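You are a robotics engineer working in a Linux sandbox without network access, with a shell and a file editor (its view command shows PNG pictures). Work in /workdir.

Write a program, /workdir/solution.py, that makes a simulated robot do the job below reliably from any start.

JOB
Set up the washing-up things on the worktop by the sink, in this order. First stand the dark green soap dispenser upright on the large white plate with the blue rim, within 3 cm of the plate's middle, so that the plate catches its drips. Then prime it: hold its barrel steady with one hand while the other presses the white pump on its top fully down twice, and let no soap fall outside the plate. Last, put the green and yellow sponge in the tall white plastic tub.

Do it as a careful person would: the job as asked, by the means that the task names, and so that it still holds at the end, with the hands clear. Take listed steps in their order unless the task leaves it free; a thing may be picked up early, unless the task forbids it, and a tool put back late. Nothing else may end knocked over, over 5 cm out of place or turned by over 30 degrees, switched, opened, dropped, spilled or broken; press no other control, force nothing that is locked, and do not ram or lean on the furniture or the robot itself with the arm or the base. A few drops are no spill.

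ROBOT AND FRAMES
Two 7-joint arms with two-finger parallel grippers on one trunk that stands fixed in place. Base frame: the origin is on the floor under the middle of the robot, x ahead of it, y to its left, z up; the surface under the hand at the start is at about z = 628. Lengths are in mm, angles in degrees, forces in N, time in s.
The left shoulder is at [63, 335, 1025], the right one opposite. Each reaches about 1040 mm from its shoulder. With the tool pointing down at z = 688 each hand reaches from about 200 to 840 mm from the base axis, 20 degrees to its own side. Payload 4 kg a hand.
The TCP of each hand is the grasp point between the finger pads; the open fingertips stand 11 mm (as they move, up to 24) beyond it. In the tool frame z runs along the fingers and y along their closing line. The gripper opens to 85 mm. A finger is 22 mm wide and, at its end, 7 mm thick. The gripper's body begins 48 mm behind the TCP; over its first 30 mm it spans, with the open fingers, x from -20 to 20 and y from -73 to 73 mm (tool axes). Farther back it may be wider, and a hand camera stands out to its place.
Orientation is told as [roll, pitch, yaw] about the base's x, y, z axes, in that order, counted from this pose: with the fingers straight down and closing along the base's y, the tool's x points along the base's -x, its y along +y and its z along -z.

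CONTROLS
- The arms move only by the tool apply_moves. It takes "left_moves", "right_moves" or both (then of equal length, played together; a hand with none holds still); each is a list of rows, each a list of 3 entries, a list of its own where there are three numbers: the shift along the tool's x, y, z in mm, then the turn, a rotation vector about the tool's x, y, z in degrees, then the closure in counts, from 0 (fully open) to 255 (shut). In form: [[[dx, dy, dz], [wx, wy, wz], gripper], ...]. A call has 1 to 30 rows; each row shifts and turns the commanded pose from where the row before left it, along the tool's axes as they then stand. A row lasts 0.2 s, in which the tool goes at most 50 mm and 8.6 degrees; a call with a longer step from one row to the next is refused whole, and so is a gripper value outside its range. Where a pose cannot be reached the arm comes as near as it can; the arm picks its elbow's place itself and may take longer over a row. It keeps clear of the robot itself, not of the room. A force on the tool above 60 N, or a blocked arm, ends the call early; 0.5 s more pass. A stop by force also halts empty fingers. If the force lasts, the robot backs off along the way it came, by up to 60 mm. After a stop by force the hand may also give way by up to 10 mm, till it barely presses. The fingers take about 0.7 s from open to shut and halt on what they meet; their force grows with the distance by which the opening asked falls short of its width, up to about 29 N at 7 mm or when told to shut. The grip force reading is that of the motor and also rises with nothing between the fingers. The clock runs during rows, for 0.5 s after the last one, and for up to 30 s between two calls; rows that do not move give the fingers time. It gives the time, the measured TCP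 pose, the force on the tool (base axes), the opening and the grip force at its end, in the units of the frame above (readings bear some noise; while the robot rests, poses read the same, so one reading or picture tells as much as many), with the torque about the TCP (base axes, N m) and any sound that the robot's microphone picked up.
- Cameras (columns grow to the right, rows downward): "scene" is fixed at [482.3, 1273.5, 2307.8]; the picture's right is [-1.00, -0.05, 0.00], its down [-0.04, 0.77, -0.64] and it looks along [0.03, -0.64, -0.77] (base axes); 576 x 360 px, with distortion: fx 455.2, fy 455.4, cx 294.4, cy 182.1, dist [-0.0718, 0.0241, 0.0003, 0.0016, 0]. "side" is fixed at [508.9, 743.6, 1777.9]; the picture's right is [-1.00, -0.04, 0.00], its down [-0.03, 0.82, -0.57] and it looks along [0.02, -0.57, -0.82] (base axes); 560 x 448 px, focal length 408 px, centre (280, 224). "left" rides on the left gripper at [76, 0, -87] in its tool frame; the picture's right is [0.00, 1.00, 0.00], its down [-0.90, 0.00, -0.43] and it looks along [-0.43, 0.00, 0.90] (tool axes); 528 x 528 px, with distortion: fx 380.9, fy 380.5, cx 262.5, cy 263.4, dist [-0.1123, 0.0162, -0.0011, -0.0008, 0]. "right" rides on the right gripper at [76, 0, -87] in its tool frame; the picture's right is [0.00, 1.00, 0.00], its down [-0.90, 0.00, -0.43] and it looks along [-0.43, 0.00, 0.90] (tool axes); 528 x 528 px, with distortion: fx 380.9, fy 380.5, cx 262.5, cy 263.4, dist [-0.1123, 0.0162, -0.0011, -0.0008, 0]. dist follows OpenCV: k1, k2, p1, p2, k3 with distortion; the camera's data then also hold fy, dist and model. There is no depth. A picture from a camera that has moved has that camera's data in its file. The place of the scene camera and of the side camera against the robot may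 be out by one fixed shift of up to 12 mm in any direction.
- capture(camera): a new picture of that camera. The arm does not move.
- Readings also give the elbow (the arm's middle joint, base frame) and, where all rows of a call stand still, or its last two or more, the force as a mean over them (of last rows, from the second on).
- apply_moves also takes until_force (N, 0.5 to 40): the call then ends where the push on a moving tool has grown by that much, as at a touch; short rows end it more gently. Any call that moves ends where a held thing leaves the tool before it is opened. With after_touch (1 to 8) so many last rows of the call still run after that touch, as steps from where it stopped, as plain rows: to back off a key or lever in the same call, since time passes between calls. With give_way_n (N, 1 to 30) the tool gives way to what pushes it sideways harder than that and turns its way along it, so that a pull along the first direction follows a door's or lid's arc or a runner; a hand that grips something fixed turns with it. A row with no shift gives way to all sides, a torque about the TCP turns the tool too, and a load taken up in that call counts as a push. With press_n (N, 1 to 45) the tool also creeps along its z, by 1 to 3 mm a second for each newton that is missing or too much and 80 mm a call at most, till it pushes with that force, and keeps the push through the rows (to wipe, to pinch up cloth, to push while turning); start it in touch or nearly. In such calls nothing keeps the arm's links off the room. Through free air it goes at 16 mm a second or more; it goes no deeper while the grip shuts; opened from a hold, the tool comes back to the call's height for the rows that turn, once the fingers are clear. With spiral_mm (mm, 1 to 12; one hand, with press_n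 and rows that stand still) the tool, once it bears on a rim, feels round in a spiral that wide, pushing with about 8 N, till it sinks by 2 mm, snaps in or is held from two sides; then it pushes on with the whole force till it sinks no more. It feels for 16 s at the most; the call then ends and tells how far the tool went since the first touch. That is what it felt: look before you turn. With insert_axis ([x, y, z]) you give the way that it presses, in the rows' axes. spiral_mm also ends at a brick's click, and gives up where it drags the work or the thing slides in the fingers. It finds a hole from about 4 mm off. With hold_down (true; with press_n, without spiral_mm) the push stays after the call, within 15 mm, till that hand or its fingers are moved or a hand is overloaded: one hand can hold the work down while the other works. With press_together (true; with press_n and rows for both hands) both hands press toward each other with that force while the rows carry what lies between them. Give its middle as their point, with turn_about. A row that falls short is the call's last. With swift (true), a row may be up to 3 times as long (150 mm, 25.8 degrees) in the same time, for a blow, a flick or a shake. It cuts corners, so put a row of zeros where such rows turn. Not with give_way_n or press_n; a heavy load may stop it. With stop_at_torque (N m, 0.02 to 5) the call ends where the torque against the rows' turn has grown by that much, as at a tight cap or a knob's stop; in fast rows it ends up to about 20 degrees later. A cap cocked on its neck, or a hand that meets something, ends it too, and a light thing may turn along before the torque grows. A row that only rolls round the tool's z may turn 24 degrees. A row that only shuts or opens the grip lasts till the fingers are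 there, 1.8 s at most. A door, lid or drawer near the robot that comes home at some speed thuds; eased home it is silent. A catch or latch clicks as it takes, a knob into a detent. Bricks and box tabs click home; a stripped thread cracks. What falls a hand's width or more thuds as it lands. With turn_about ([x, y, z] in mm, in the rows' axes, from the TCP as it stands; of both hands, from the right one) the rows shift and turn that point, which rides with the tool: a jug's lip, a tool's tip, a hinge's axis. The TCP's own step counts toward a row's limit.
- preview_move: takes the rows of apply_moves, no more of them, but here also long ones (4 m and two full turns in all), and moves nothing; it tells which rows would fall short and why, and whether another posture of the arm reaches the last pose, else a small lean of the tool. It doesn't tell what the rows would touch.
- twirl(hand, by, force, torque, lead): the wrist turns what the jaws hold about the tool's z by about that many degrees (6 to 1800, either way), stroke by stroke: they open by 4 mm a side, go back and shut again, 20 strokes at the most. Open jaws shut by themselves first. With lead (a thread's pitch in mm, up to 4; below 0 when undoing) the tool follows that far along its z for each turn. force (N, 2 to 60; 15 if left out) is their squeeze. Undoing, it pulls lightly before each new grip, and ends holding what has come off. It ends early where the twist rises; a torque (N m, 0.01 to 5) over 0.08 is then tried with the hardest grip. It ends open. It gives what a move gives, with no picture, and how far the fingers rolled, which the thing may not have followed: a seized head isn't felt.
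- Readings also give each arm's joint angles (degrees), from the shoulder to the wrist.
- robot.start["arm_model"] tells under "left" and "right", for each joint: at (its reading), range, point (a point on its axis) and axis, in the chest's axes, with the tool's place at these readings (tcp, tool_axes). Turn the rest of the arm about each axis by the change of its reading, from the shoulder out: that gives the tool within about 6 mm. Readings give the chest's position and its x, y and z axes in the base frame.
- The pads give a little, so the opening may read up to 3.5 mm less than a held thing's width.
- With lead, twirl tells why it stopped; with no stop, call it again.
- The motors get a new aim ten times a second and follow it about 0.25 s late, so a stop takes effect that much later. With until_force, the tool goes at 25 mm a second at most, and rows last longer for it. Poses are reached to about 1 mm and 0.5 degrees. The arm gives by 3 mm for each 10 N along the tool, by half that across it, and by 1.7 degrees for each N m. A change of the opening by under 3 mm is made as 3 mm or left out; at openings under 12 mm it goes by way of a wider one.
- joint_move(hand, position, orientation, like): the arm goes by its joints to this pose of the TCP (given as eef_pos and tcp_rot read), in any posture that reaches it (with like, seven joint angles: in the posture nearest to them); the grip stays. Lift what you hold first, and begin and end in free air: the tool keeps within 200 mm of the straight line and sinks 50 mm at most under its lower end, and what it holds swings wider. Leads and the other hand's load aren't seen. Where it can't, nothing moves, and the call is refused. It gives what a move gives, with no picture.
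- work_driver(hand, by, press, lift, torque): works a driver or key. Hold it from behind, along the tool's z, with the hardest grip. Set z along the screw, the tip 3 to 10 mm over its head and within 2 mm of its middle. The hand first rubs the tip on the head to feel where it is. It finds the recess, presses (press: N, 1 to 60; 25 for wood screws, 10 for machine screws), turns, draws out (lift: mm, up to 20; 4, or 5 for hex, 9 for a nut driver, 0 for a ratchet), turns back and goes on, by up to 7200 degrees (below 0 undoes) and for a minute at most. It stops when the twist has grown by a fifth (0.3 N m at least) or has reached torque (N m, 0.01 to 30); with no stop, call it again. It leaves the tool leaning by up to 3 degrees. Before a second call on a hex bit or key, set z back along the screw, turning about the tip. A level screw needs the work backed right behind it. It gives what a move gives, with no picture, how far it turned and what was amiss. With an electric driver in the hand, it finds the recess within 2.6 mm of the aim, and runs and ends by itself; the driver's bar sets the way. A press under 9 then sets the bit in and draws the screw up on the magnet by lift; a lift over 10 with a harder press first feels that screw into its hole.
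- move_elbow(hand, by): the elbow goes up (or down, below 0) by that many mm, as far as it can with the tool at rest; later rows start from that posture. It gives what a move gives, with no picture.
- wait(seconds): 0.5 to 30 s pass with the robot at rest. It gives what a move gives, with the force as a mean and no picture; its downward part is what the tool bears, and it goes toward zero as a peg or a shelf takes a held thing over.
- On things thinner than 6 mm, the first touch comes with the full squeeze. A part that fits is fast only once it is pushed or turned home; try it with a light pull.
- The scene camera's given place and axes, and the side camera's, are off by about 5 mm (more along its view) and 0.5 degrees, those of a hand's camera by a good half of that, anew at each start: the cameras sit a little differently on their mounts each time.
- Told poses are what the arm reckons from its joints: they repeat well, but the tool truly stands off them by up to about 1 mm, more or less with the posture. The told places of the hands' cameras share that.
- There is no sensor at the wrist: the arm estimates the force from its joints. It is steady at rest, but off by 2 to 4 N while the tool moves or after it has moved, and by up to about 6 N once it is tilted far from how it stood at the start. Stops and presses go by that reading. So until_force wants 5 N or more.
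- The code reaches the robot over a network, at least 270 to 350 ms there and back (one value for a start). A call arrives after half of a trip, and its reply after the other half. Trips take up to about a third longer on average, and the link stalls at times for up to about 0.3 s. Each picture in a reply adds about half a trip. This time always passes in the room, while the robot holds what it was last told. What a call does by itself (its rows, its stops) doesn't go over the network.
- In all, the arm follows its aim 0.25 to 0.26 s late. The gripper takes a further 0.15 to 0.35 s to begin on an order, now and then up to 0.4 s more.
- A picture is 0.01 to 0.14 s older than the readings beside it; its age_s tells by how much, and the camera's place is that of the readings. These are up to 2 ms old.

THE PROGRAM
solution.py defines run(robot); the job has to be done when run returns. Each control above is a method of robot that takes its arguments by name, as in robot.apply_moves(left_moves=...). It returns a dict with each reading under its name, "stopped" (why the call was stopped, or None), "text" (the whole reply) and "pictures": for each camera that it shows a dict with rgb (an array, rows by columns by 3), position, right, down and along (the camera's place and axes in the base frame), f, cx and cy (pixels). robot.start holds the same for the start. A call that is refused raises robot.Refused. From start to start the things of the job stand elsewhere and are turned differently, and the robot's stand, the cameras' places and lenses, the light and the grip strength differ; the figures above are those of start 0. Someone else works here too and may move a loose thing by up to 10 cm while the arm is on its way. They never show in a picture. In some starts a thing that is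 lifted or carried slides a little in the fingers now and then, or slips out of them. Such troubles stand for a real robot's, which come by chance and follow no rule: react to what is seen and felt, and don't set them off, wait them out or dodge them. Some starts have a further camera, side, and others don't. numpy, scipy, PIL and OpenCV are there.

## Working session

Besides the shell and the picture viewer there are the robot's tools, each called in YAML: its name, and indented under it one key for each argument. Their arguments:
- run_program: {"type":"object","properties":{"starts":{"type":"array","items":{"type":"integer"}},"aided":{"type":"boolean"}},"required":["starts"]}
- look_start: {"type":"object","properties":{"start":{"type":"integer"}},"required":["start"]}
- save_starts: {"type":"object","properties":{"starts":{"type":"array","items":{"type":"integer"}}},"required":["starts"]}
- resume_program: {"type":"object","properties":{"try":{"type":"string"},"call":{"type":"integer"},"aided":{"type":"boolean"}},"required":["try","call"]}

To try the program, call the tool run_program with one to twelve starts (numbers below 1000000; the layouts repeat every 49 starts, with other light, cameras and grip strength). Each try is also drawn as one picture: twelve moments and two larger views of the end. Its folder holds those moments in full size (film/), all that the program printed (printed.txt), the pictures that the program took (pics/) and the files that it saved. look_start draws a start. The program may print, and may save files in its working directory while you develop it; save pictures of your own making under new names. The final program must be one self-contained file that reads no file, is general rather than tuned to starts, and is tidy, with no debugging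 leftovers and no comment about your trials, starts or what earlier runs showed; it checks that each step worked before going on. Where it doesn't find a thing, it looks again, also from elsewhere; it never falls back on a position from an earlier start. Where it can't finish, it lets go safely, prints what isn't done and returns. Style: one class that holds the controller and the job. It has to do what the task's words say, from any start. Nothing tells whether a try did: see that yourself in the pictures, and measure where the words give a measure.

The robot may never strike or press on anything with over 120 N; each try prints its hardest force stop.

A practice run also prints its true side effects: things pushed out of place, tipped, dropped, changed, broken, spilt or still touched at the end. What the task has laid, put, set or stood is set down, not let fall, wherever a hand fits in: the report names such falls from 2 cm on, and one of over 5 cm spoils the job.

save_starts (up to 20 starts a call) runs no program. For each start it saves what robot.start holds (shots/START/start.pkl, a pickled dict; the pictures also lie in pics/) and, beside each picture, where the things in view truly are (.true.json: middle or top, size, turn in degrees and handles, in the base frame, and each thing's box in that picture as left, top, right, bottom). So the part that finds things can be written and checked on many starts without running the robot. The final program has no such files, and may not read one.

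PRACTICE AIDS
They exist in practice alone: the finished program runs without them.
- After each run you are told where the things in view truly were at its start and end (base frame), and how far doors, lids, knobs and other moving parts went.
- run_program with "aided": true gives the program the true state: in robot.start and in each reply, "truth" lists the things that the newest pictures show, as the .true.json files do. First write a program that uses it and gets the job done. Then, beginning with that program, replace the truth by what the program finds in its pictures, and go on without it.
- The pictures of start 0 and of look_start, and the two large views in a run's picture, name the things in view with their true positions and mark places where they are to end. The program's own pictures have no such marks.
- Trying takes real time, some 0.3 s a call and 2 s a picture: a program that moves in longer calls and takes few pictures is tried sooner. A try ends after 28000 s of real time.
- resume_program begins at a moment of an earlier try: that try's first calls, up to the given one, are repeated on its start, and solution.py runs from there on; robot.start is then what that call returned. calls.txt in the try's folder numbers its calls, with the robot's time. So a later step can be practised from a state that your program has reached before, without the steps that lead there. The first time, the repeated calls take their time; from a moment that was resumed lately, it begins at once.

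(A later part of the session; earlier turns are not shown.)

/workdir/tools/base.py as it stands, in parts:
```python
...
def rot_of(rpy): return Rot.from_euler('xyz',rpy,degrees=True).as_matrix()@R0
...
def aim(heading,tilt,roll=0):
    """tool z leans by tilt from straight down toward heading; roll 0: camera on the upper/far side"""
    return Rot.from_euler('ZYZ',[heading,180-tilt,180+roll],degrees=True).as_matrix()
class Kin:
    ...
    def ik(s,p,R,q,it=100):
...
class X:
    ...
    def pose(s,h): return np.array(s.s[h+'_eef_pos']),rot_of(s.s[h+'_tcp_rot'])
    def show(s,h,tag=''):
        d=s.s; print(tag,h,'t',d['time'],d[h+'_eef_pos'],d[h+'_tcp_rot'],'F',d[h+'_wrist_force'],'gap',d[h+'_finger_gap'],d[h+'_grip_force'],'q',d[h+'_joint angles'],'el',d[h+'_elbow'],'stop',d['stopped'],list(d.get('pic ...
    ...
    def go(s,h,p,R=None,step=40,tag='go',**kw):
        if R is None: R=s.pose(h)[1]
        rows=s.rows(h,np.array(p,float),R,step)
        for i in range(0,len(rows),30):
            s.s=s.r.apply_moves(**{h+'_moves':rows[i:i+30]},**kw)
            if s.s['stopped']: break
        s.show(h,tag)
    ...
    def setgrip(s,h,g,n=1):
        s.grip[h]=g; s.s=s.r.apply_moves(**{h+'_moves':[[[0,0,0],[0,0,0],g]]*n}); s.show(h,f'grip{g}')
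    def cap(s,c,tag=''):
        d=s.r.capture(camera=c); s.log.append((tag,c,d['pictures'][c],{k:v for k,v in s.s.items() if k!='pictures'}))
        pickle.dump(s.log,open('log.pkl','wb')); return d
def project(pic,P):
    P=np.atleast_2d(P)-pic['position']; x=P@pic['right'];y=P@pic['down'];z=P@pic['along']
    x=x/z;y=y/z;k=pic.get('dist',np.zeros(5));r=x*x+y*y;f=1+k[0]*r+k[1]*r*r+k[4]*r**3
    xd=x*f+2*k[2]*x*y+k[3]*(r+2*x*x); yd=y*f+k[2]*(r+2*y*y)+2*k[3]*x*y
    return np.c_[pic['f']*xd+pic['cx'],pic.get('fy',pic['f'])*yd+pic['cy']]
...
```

View /workdir/out/m1.png

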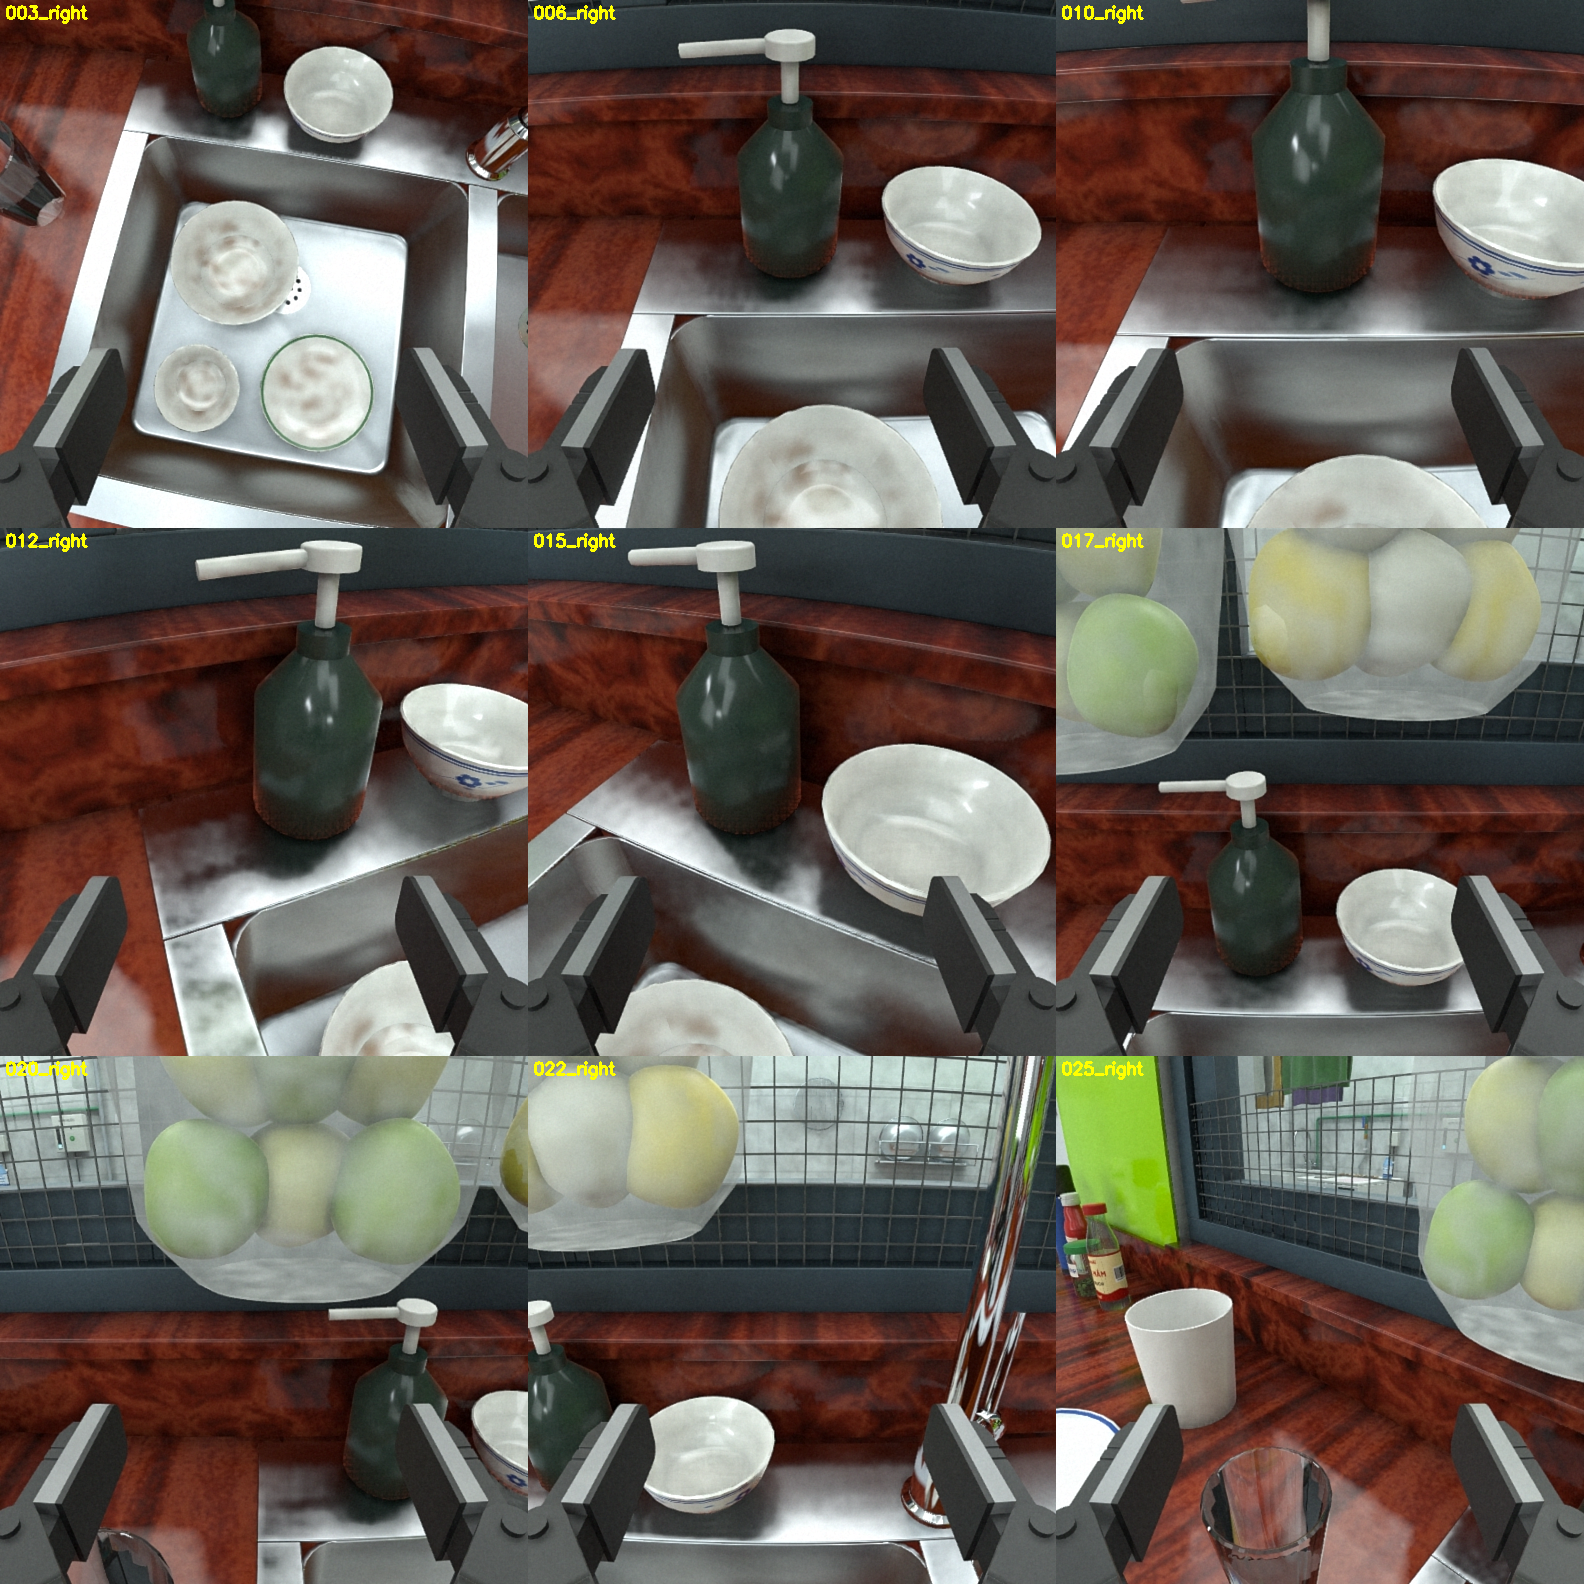

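View /workdir/out/m2.png

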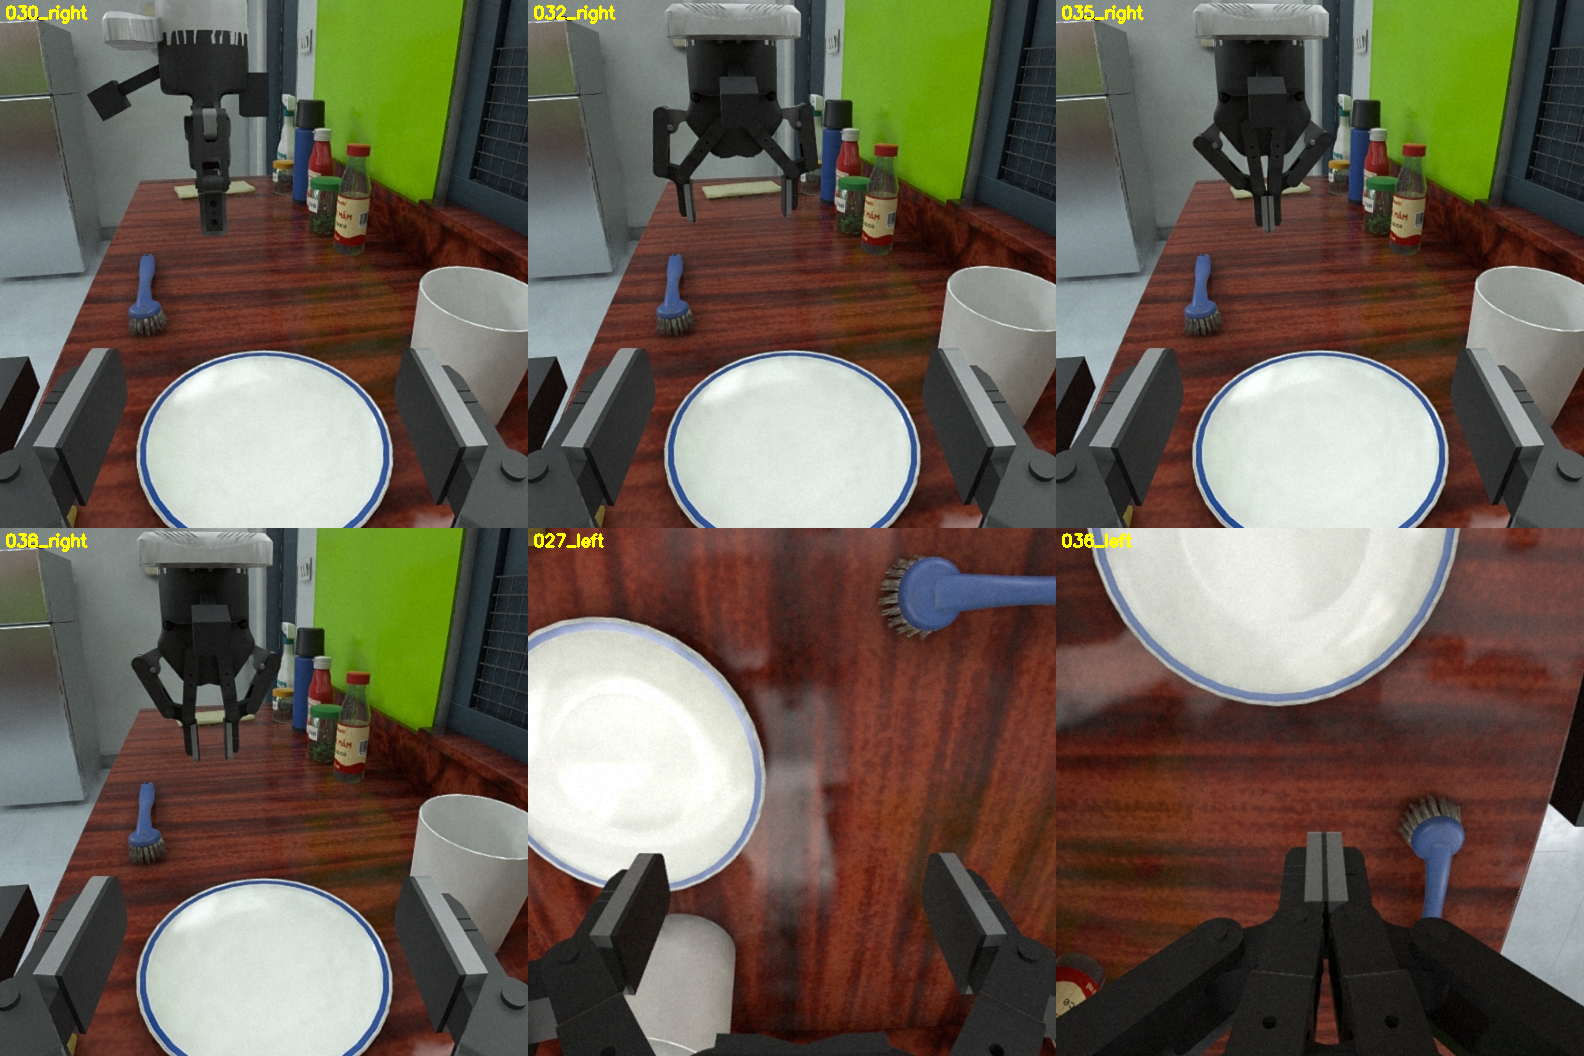

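```bash
cd /workdir; cat runs/004_start2/pics/006_right.json; echo; cat runs/004_start2/pics/010_right.json; echo; cat > tools/rect.py <<'E'
import sys; sys.path.insert(0,'tools')
from base import *
def rectify(pic,O,U,V,ur,vr,sc=3,grid=10,lab=20):
    u=np.arange(ur[0],ur[1],1/sc); v=np.arange(vr[1],vr[0],-1/sc)
    P=np.array(O,float)+u[None,:,None]*np.array(U,float)+v[:,None,None]*np.array(V,float)
    uv=project(pic,P.reshape(-1,3)).reshape(len(v),len(u),2).astype(np.float32)
    im=cv2.remap(pic['rgb'][:,:,::-1].copy(),uv[...,0],uv[...,1],cv2.INTER_CUBIC)
    im=(255*(im/255.)**0.65).astype(np.uint8); ov=im.copy()
    for a in range(int(np.ceil(ur[0]/grid))*grid,int(ur[1]),grid):
        x=int((a-ur[0])*sc); cv2.line(ov,(x,0),(x,im.shape[0]),(0,255,255),1)
    for a in range(int(np.ceil(vr[0]/grid))*grid,int(vr[1]),grid):
        y=int((vr[1]-a)*sc); cv2.line(ov,(0,y),(im.shape[1],y),(0,255,255),1)
    im=cv2.addWeighted(im,.8,ov,.2,0)
    for a in range(int(np.ceil(ur[0]/lab))*lab,int(ur[1]),lab): cv2.putText(im,str(a),(int((a-ur[0])*sc)-10,12),0,.38,(255,0,255),1)
    for a in range(int(np.ceil(vr[0]/lab))*lab,int(vr[1]),lab): cv2.putText(im,str(a),(0,int((vr[1]-a)*sc)+4),0,.38,(255,0,255),1)
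    return im
def hs(ims):
    H=max(i.shape[0] for i in ims); return np.hstack([np.pad(i,((0,H-i.shape[0]),(0,4),(0,0))) for i in ims])
def vs(ims):
    W=max(i.shape[1] for i in ims); return np.vstack([np.pad(i,((0,4),(0,W-i.shape[1]),(0,0))) for i in ims])
E
cat > tools/t2.py <<'E'
import sys; sys.path.insert(0,'tools')
from rect import *
L={(t):p for t,c,p,s in pickle.load(open('runs/004_start2/log.pkl','rb'))}
a=rectify(L['grip1'],[450,330,1000],[1,0,0],[0,0,1],(-110,80),(-30,180),2.4)
b=[rectify(L[k],[450,330,1000],[1,0,0],[0,0,1],(-80,80),(-30,180),2.4) for k in ('grip2','grip5','grip4')]
c=rectify(L['b'],[783,-209,814],[0,-1,0],[0,0,1],(-90,60),(-10,180),3)
d=rectify(L['f'],[783,-209,814],[0,-1,0],[0,0,1],(-90,190),(-10,180),3)
cv2.imwrite('out/m1.png',vs([hs([a]+b),hs([c,d])]))
E
python3 tools/t2.py
```

```text
{"position": [544.7, -209.7, 1032.3], "right": [0.0004, -1.0, 0.0019], "down": [-0.7159, -0.0016, -0.6982], "along": [0.6982, -0.0011, -0.7159], "f": 380.9, "cx": 262.5, "cy": 263.4, "fy": 380.5, "dist": [-0.1123, 0.0162, -0.0011, -0.0008, 0], "model": "radial", "age_s": 0.029}
{"position": [575.2, -209.3, 977.6], "right": [0.0004, -1.0, 0.004], "down": [-0.6462, -0.0034, -0.7632], "along": [0.7632, -0.0023, -0.6462], "f": 380.9, "cx": 262.5, "cy": 263.4, "fy": 380.5, "dist": [-0.1123, 0.0162, -0.0011, -0.0008, 0], "model": "radial", "age_s": 0.036}
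```

View /workdir/out/m1.png

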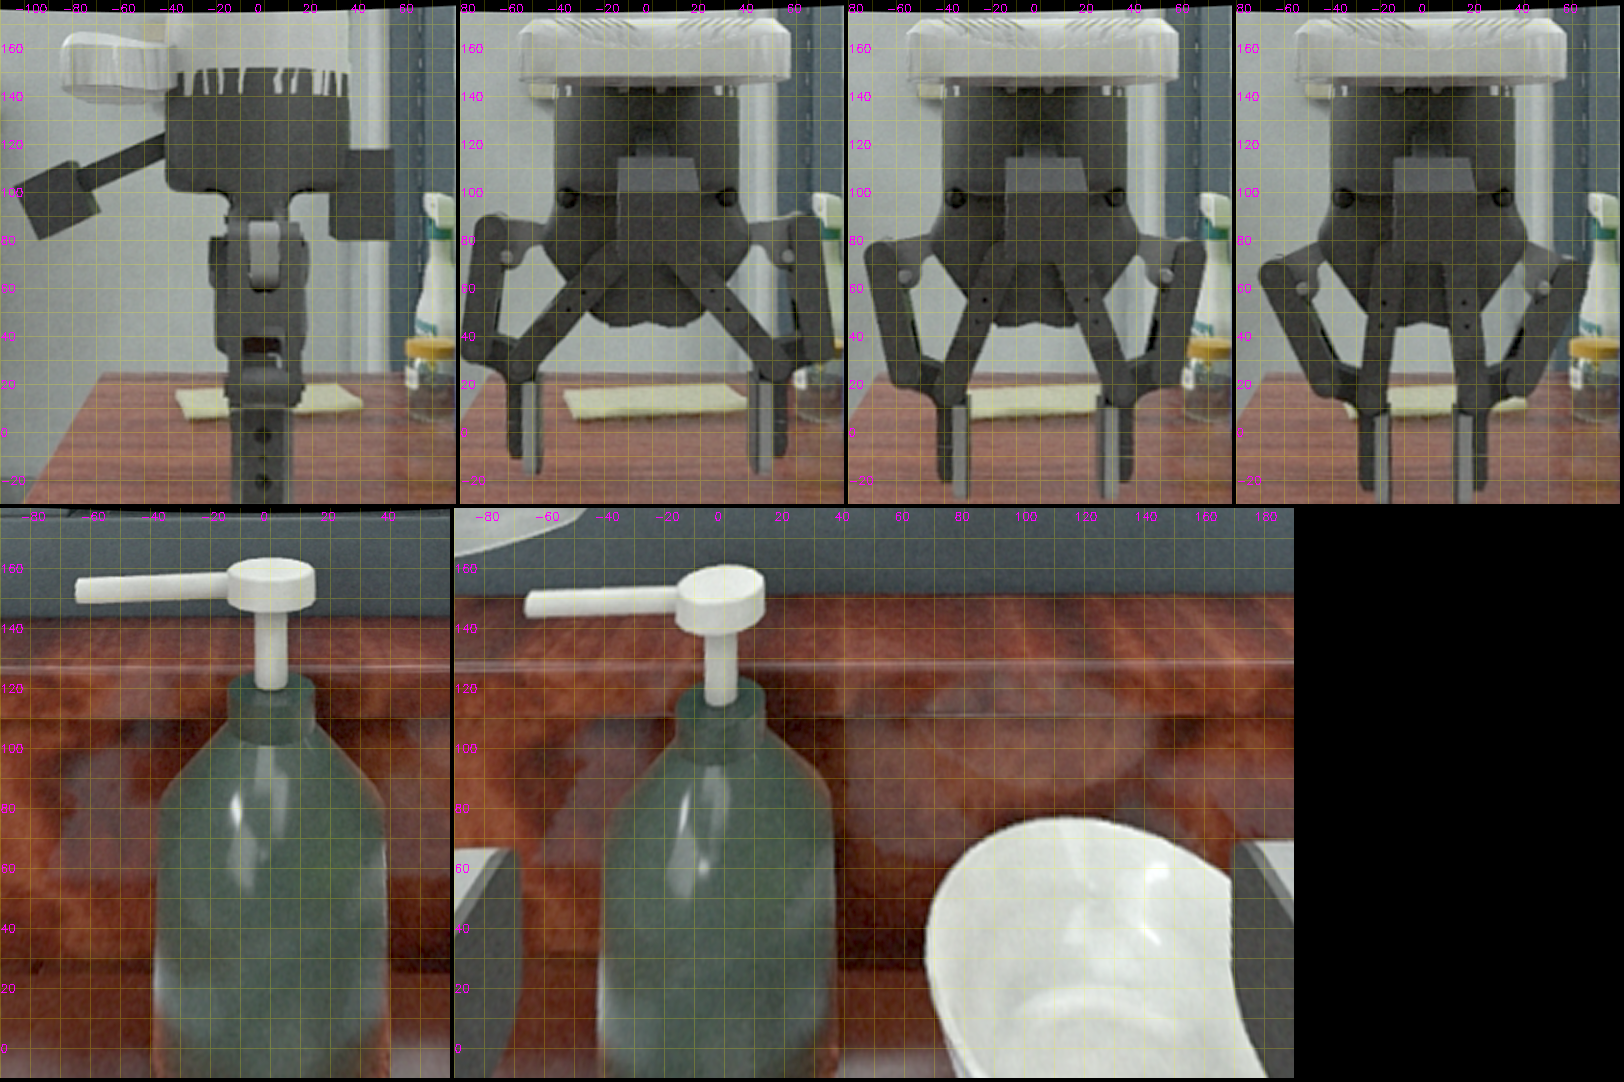

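```bash
cd /workdir; cat > tools/t3.py <<'E'
import sys; sys.path.insert(0,'tools')
from rect import *
np.set_printoptions(precision=1,suppress=True,linewidth=150)
LL=pickle.load(open('runs/004_start2/log.pkl','rb'))
L={(t):p for t,c,p,s in LL}
for t,c,p,s in LL:
    if c in('left','right'):
        P=np.array(s[c+'_eef_pos']);R=rot_of(s[c+'_tcp_rot'])
        print(t,c,R.T@(p['position']-P),1000*R.T@p['along'],1000*R.T@p['right'],p['age_s'])
a=hs([cv2.resize(L[k]['rgb'][320:440,60:160,::-1],None,fx=3,fy=3) for k in 'abcde'])
b=rectify(L['g'],[745,-120,0],[0,-1,0],[0,0,1],(-110,130),(980,1120),2.2)
c=rectify(L['f'],[744,-298,0],[0,-1,0],[0,0,1],(-110,110),(980,1120),2.2)
d=rectify(L['h'],[750,-517,0],[0,-1,0],[0,0,1],(-80,30),(790,1100),1.4)
e=rectify(L['a'],[0,0,814],[0,-1,0],[1,0,0],(100,560),(600,880),1.5,20,40)
f=rectify(L['a'],[0,0,866],[0,-1,0],[1,0,0],(220,420),(680,880),1.5,20,40)
cv2.imwrite('out/m1.png',vs([a,hs([b,c,d]),hs([e,f])]))
E
python3 tools/t3.py
```

```text
a right [ 76.6   0.3 -87.4] [-430.5    2.1  902.6] [   0.3 1000.1   -2.2] 0.037
b right [ 77.7   0.5 -87.5] [-430.8    2.3  902.5] [   1.3 1000.    -1.9] 0.029
c right [ 76.8  -0.1 -87.6] [-431.4    1.6  902.2] [   2.6 1000.    -0.5] 0.036
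d right [ 77.    0.1 -86.8] [-430.5   -1.3  902.6] [   1.9 1000.     2.4] 0.047
e right [ 77.4  -0.3 -86.8] [-430.5    2.5  902.6] [   1.7 1000.    -1.9] 0.018
f right [ 76.7  -0.1 -86.7] [-427.5    1.1  904. ] [   1.9 1000.    -0.3] 0.037
g right [ 77.3   1.2 -87.2] [-430.3    2.1  902.7] [   1.6 1000.    -1.7] 0.04
h right [ 77.2  -0.1 -86.8] [-429.9    2.5  902.9] [   2.7 1000.    -1.4] 0.021
i right [ 76.8   0.  -86.8] [-431.2    0.2  902.3] [   2.8 1000.     1.1] 0.041
plate left [ 76.5  -0.  -86.6] [-430.4   -2.5  902.7] [  -2.1 1000.     1.7] 0.04
grip1 right [ 77.5  -0.3 -87.3] [-433.4    2.1  901.2] [   2.2 1000.    -1.3] 0.03
grip2 right [ 77.3  -0.3 -87.1] [-432.7    0.3  901.6] [   0.6 1000.    -0. ] 0.023
grip3 right [ 77.3  -0.3 -87.1] [-432.7    0.3  901.6] [   0.6 1000.    -0. ] 0.034
shut left [ 75.9  -0.5 -87.2] [-429.2    0.5  903.3] [  -0.8 1000.    -0.9] 0.026
grip4 right [ 77.3  -0.3 -87.1] [-432.7    0.3  901.6] [   0.6 1000.    -0. ] 0.029
grip5 right [ 77.3  -0.3 -87.1] [-432.7    0.2  901.6] [   0.6 1000.     0.1] 0.049
```

View /workdir/out/m1.png

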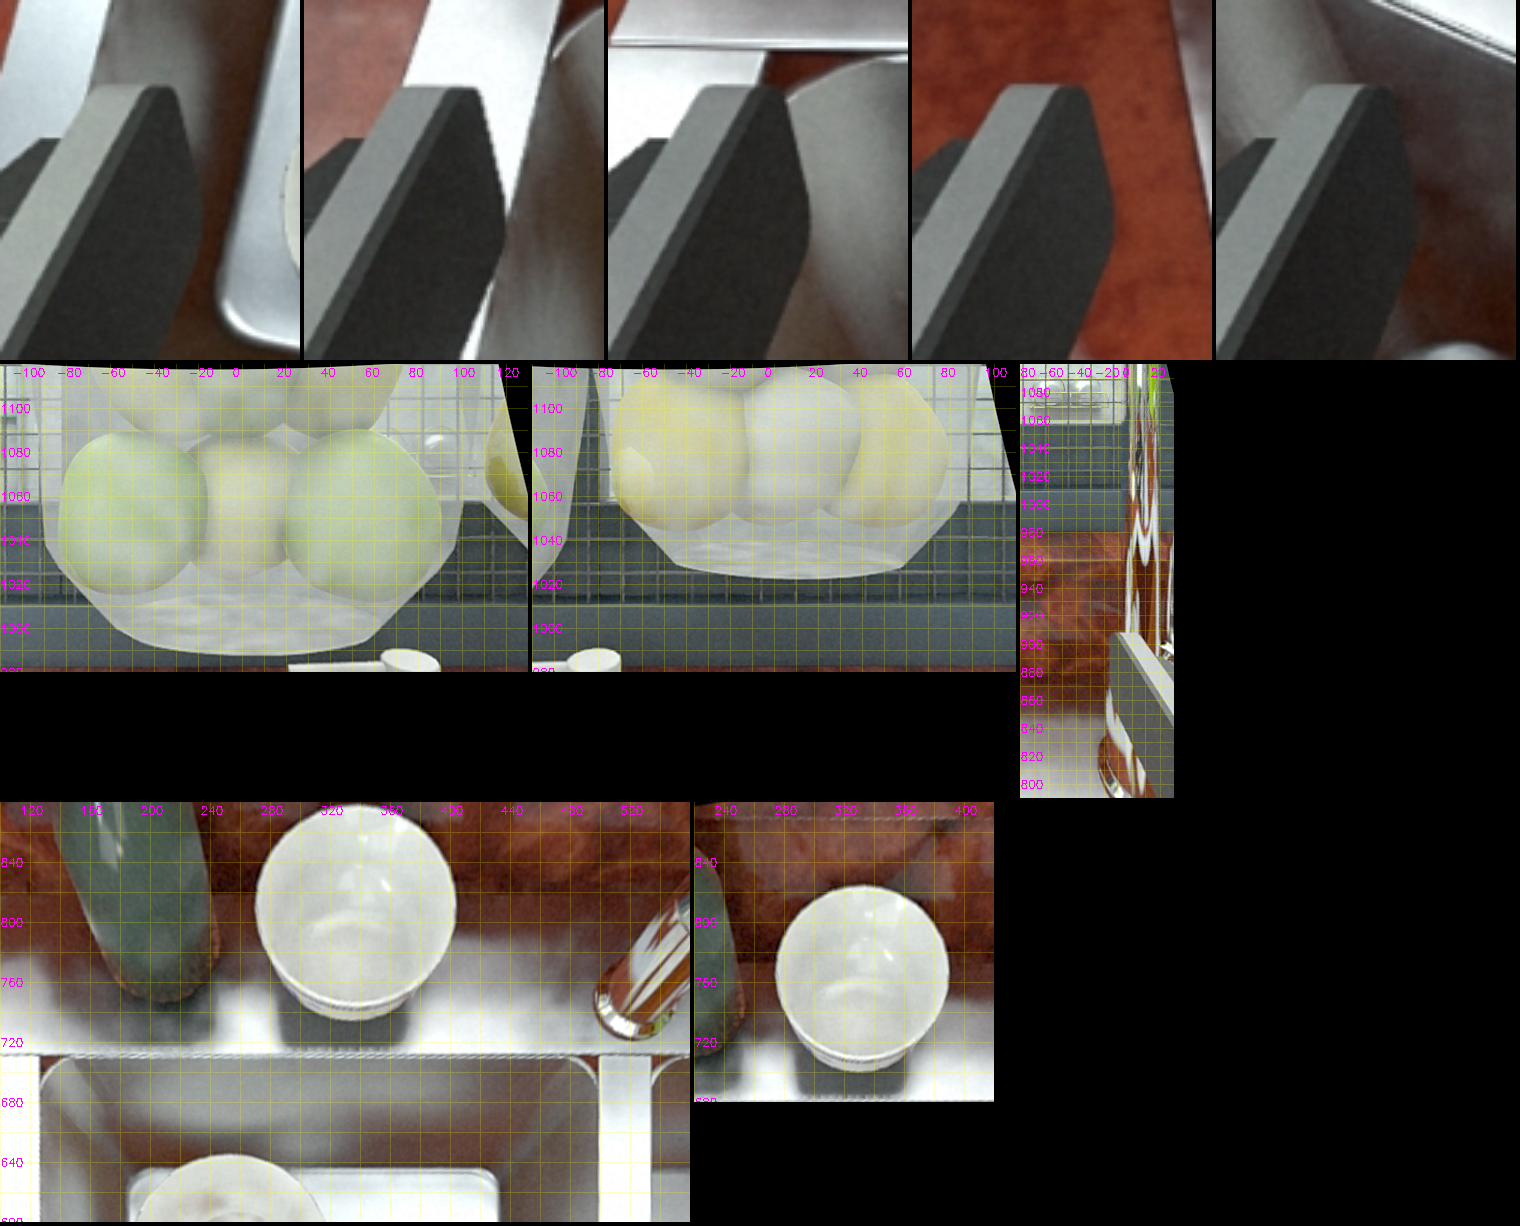

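```bash
cd /workdir; cat > tools/e2.py <<'E'
def tr(x,*names):
    for t in x.s.get('truth',[]) if isinstance(x.s.get('truth'),list) else x.s.get('truth',{}).get('things',[]):
        if any(n in t['name'] for n in names): print('    ',{k:v for k,v in t.items() if k not in('box','size','axis','moves','shut_open')})
def run(robot):
    np.set_printoptions(precision=1,suppress=True,linewidth=150)
    x=X(robot); print(type(x.s.get('truth')))
    K={h:Kin(x.s['arm_model'][h],np.array(x.s['chest position'])) for h in ('left','right')}
    def jm(h,p,R,seed):
        q=K[h].ik(np.array(p,float),R,seed); x.jm(h,p,R,q)
    def look(c,*n):
        d=x.cap(c); x.s=d; tr(x,*n)
    x.go('left',[380,480,1250])
    jm('right',[600,-209,960],aim(0,70),[10,60,0,120,0,-60,0])
    x.go('right',[690,-209,882],aim(0,80)); look('right','soap')
    x.go('right',[783,-209,882],aim(0,80),step=15); look('right','soap')
    x.setgrip('right',255); look('right','soap')
    x.go('right',[783,-209,892],aim(0,80),step=5); look('right','soap')
    x.s=robot.wait(seconds=1); x.show('right','wait')
    x.go('right',[590,-209,895],aim(10,80),step=20); look('right','soap')
    x.go('right',[570,-209,1030],aim(15,80),step=20)
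    x.go('right',[479,200,1030],aim(52,80),step=20); look('right','soap')
    x.go('right',[479,200,905],aim(52,80),step=20); look('right','soap')
    x.s=robot.wait(seconds=1); x.show('right','wait')
    x.go('right',[479,200,880],aim(52,80),step=2,until_force=6); print(x.s['text'][:300]); look('right','soap','plate')
    x.setgrip('right',0)
    p,R=x.pose('right'); x.go('right',p-110*R[:,2],R,step=20); look('right','soap','plate')
    x.go('left',[479,200,1100],aim(140,0)); look('left','soap')
    x.setgrip('left',100)
    x.go('left',[479,200,986],aim(140,0),step=15); look('left','soap')
    x.setgrip('left',255); look('left','soap')
    x.go('left',[479,200,991],aim(140,0),step=3)
    x.go('left',[479,200,991],aim(52,0)); look('left','soap')
    x.go('left',[479,200,986],aim(52,0),step=2); look('left','soap')
    x.setgrip('left',100)
    x.go('left',[479,200,1060],aim(52,0)); look('left','soap'); look('right','soap')
    x.go('right',p,R,step=15); x.setgrip('right',255); x.setgrip('left',255); look('left','soap')
    x.go('left',[479,200,1012],aim(52,0))
    z=1012
    for k in range(14):
        x.s=robot.apply_moves(left_moves=[[[0,0,2.5],[0,0,0],255]]+[[[0,0,0],[0,0,0],255]]*2); z-=2.5
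        print(z,x.s['left_eef_pos'],x.s['left_wrist_force'],x.s['right_wrist_force'],x.s['stopped'])
        if k%2: look('scene','pump')
        if x.s['left_wrist_force'][2]>45 or x.s['stopped']: break
    print(x.s['text'])
    look('right','soap'); look('side','soap')
    x.go('left',[479,200,1040],aim(52,0),step=10); look('side','soap'); look('left','soap')
    x.go('left',[400,400,1200]); x.setgrip('right',0); x.go('right',p-110*R[:,2],R,step=20); look('right','soap','plate')
    x.go('right',[470,0,1050],aim(40,75)); x.go('right',[620,-120,1070],aim(10,80)); x.setgrip('right',255); look('right','bag')
    x.go('right',[690,-120,1070],aim(10,80),step=3,until_force=5); look('right','bag'); look('side','bag')
    x.go('right',[620,-120,1070],aim(10,80)); look('right','bag')
E
cat tools/base.py tools/e2.py > solution.py
```

```text
(no output)
```

run_program:
  starts: [2]
  aided: true

```text
start 2: the program crashed; ended at 14 s after 4 calls; force stops 0; side effects: none; picture: runs/005_start2/film.png
truly, at the start (base frame, mm): dish soap dispenser middle [783.0, -209.0, 875.0], turned 178.0 degrees; dinner plate middle [479.0, 200.0, 824.0], turned -90.0 degrees; soap pump middle [783.0, -200.0, 965.0], slid to -0.0 (shut 0.0, open 14.0); sponge middle [289.0, 120.0, 826.0]; white tub middle [686.0, 221.0, 875.0], turned 158.0 degrees; muddy lime middle [379.0, 60.0, 829.0], turned -90.0 degrees; sink tap spout middle [692.0, -562.0, 1154.0], turned to 0.0 degrees (shut 0.0, open 60.0); muddy lime middle [329.0, 0.0, 828.0], turned -90.0 degrees; tall glass middle [609.0, -31.0, 868.0], turned -90.0 degrees; dish brush middle [350.0, 510.0, 830.0], turned -85.0 degrees
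truly, at the end (base frame, mm): dish soap dispenser middle [783.0, -209.0, 875.0], turned 178.0 degrees; dinner plate middle [479.0, 200.0, 824.0], turned -90.0 degrees; soap pump middle [783.0, -200.0, 965.0], slid to -0.0 (shut 0.0, open 14.0); sponge middle [289.0, 120.0, 826.0]; white tub middle [686.0, 221.0, 875.0], turned 158.0 degrees; rice bowl middle [765.0, -332.0, 842.0], turned -90.0 degrees; tall glass middle [609.0, -31.0, 868.0], turned -90.0 degrees; noodle bowl middle [610.0, -243.0, 668.0], turned -90.0 degrees; bag of chayote middle [745.0, -120.0, 1234.0], turned -90.0 degrees; bag of lemons middle [744.0, -298.0, 1236.0], turned -90.0 degrees; rice bowl middle [440.0, -222.0, 656.0], turned -90.0 degrees; sink tap lever middle [787.0, -564.0, 883.0], turned to -0.0 degrees (shut 0.0, open 40.0); small plate middle [460.0, -380.0, 639.0], turned -90.0 degrees; muddy lime middle [379.0, 60.0, 829.0], turned -90.0 degrees; dish brush middle [350.0, 510.0, 830.0], turned -85.0 degrees; muddy lime middle [329.0, 0.0, 828.0], turned -90.0 degrees
truly, parts that move: soap pump slides from 0 (shut) to 14 (open) mm: -0 at the start, -0 to -0 on the way, -0 at the end; sink tap spout turns from 0 (shut) to 60 (open) degrees: 0 at the start, 0 to 0 on the way, 0 at the end; sink tap lever turns from 0 (shut) to 40 (open) degrees: -0 at the start, -0 to -0 on the way, -0 at the end
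<class 'list'>
go left t 2.9 [380.4, 472.6, 1246.9] [-0.4, -0.3, 0.0] F [2.0, -0.6, -0.9] gap 85.2 0.0 q [-71.9, 25.7, -90.8, 59.2, 28.9, 117.6, 175.5] el [104.0, 501.0, 1407.1] stop None []
jm right t 12.1 [599.7, -208.6, 959.7] [0.4, 69.7, -179.7] F [-1.2, 0.0, 1.3] gap 85.2 0.0 q [24.9, 33.1, -1.2, 138.2, -28.0, -62.2, 5.2] el [269.7, -238.0, 1378.3] stop None []
go right t 13.5 [691.0, -208.7, 882.6] [-0.6, 80.6, 179.5] F [-2.9, -0.9, -0.8] gap 85.2 0.1 q [21.7, 58.0, 2.1, 123.7, -20.1, -81.5, -2.4] el [393.9, -203.1, 1248.0] stop None []
     {'name': 'dish soap dispenser', 'centre': [783.0, -209.0, 875.0], 'yaw': 178.0, 'tilt': 0, 'foot_top_z': [814.0, 936.0]}
     {'name': 'soap pump', 'centre': [783.0, -200.0, 965.0], 'handles': [[783.0, -209.0, 974.0]], 'now': -0.0}
Traceback (most recent call last):
  File "solution.py", line 89, in run
    x.go('right',[783,-209,882],aim(0,80),step=15); look('right','soap')
    ~~~~^^^^^^^^^^^^^^^^^^^^^^^^^^^^^^^^^^^^^^^^^^
  File "solution.py", line 48, in go
    rows=s.rows(h,np.array(p,float),R,step)
  File "solution.py", line 39, in rows
    p0,Ra=s.pose(h); w=Rot.from_matrix(Ra.T@R).as_rotvec()
          ~~~~~~^^^
  File "solution.py", line 35, in pose
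    def pose(s,h): return np.array(s.s[h+'_eef_pos']),rot_of(s.s[h+'_tcp_rot'])
                                   ~~~^^^^^^^^^^^^^^
KeyError: 'right_eef_pos'
```

```bash
cd /workdir; sed -i "s/d=x.cap(c); x.s=d; tr(x,\*n)/d=x.cap(c); x.s['truth']=d.get('truth'); tr(x,*n)/; s/x.go('left',\[380,480,1250\])/x.go('left',[380,430,1180],aim(150,0))/" tools/e2.py; cat tools/base.py tools/e2.py > solution.py
```

```text
(no output)
```

run_program:
  starts: [2]
  aided: true

```text
start 2: the program ran to its end; ended at 130 s after 84 calls; force stops 0; side effects: soap pump is still touched; picture: runs/006_start2/film.png
truly, at the start (base frame, mm): dish soap dispenser middle [783.0, -209.0, 875.0], turned 178.0 degrees; dinner plate middle [479.0, 200.0, 824.0], turned -90.0 degrees; soap pump middle [783.0, -200.0, 965.0], slid to -0.0 (shut 0.0, open 14.0); sponge middle [289.0, 120.0, 826.0]; white tub middle [686.0, 221.0, 875.0], turned 158.0 degrees; muddy lime middle [379.0, 60.0, 829.0], turned -90.0 degrees; sink tap spout middle [692.0, -562.0, 1154.0], turned to 0.0 degrees (shut 0.0, open 60.0); muddy lime middle [329.0, 0.0, 828.0], turned -90.0 degrees; tall glass middle [609.0, -31.0, 868.0], turned -90.0 degrees; dish brush middle [350.0, 510.0, 830.0], turned -85.0 degrees
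truly, at the end (base frame, mm): dish soap dispenser middle [471.0, 205.0, 880.0], turned -164.0 degrees; dinner plate middle [479.0, 200.0, 824.0], turned -90.0 degrees; soap pump middle [467.0, 216.0, 960.0], slid to 9.9 (shut 0.0, open 14.0); sponge middle [289.0, 120.0, 826.0]; white tub middle [686.0, 221.0, 875.0], turned 158.0 degrees; bag of chayote middle [747.0, -120.0, 1234.0], turned -90.0 degrees; muddy lime middle [379.0, 60.0, 829.0], turned -90.0 degrees; tall glass middle [606.0, -19.0, 868.0], turned -117.0 degrees; bag of lemons middle [744.0, -298.0, 1236.0], turned -90.0 degrees; muddy lime middle [329.0, 0.0, 828.0], turned -90.0 degrees; dish brush middle [350.0, 510.0, 830.0], turned -85.0 degrees; rice bowl middle [765.0, -332.0, 842.0], turned -90.0 degrees; top window-side drawer middle [435.0, 262.0, 608.0], slid to -0.0 (shut 0.0, open 360.0); noodle bowl middle [610.0, -243.0, 668.0], turned -90.0 degrees
truly, parts that move: soap pump slides from 0 (shut) to 14 (open) mm: -0 at the start, -0 to 14 on the way, 9.9 at the end; sink tap spout turns from 0 (shut) to 60 (open) degrees: 0 at the start, 0 to 0 on the way, 0 at the end; sink tap lever turns from 0 (shut) to 40 (open) degrees: -0 at the start, -0 to -0 on the way, -0 at the end; top window-side drawer slides from 0 (shut) to 360 (open) mm: -0 at the start, -0 to -0 on the way, -0 at the end
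 -75.0, 78.9] el [476.9, -275.9, 1010.0] stop None []
go right t 114.5 [418.9, 110.8, 904.4] [-1.1, 80.2, -129.1] F [-1.4, -0.9, 0.4] gap 84.8 0.1 q [3.3, 93.3, -70.8, 138.2, 6.8, -89.7, 79.6] el [479.9, -316.1, 1006.0] stop None []
     {'name': 'dish soap dispenser', 'centre': [471.0, 204.0, 880.0], 'yaw': -165.0, 'tilt': 2, 'foot_top_z': [817.0, 943.0]}
     {'name': 'dinner plate', 'centre': [479.0, 200.0, 824.0], 'yaw': -90.0, 'tilt': 0, 'foot_top_z': [810.0, 839.0]}
     {'name': 'soap pump', 'centre': [467.0, 215.0, 960.0], 'handles': [[470.0, 207.0, 970.0]], 'now': 9.9}
go right t 116.9 [469.2, -0.1, 1049.9] [-1.3, 74.9, -141.2] F [-1.1, -1.3, -1.1] gap 84.8 0.0 q [-13.5, 69.1, -100.3, 142.2, -35.5, -85.8, 80.1] el [436.9, -433.8, 1181.0] stop None []
go right t 118.9 [620.6, -121.0, 1069.7] [-0.5, 80.3, -170.8] F [-1.8, 1.1, -1.5] gap 84.8 0.0 q [-18.0, 69.6, -92.0, 129.6, -28.9, -98.2, 76.9] el [429.2, -462.2, 1177.0] stop None []
grip255 right t 120.9 [619.8, -121.0, 1070.0] [-1.0, 80.3, -171.2] F [-1.7, 0.3, -1.1] gap 0.0 36.2 q [-18.0, 69.5, -92.1, 129.7, -29.0, -98.2, 76.7] el [429.0, -462.9, 1178.0] stop None []
     {'name': 'bag of chayote', 'centre': [745.0, -120.0, 1234.0], 'yaw': -90.0, 'tilt': 0, 'foot_top_z': [1009.0, 1459.0]}
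     {'name': 'bag of lemons', 'centre': [744.0, -298.0, 1236.0], 'yaw': -90.0, 'tilt': 0, 'foot_top_z': [1036.0, 1436.0]}
go right t 127.2 [689.7, -120.8, 1070.2] [1.6, 80.0, -168.5] F [-2.1, 0.2, -0.6] gap 0.0 35.7 q [-20.8, 71.6, -90.3, 118.6, -25.8, -85.3, 82.5] el [427.0, -482.2, 1163.9] stop None []
     {'name': 'bag of chayote', 'centre': [762.0, -120.0, 1235.0], 'yaw': -90.0, 'tilt': 4, 'foot_top_z': [1005.0, 1464.0]}
     {'name': 'bag of lemons', 'centre': [744.0, -298.0, 1236.0], 'yaw': -90.0, 'tilt': 0, 'foot_top_z': [1036.0, 1436.0]}
     {'name': 'bag of chayote', 'centre': [762.0, -120.0, 1235.0], 'yaw': -90.0, 'tilt': 4, 'foot_top_z': [1005.0, 1464.0]}
     {'name': 'bag of lemons', 'centre': [744.0, -298.0, 1236.0], 'yaw': -90.0, 'tilt': 0, 'foot_top_z': [1036.0, 1436.0]}
go right t 129.7 [620.6, -120.7, 1070.8] [1.2, 80.1, -168.4] F [-1.5, 0.4, 1.0] gap 0.0 36.3 q [-18.6, 69.7, -92.6, 129.7, -29.0, -97.3, 77.8] el [427.8, -467.1, 1177.0] stop None []
     {'name': 'bag of chayote', 'centre': [752.0, -120.0, 1234.0], 'yaw': -90.0, 'tilt': 2, 'foot_top_z': [1007.0, 1461.0]}
     {'name': 'bag of lemons', 'centre': [744.0, -298.0, 1236.0], 'yaw': -90.0, 'tilt': 0, 'foot_top_z': [1036.0, 1436.0]}
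```

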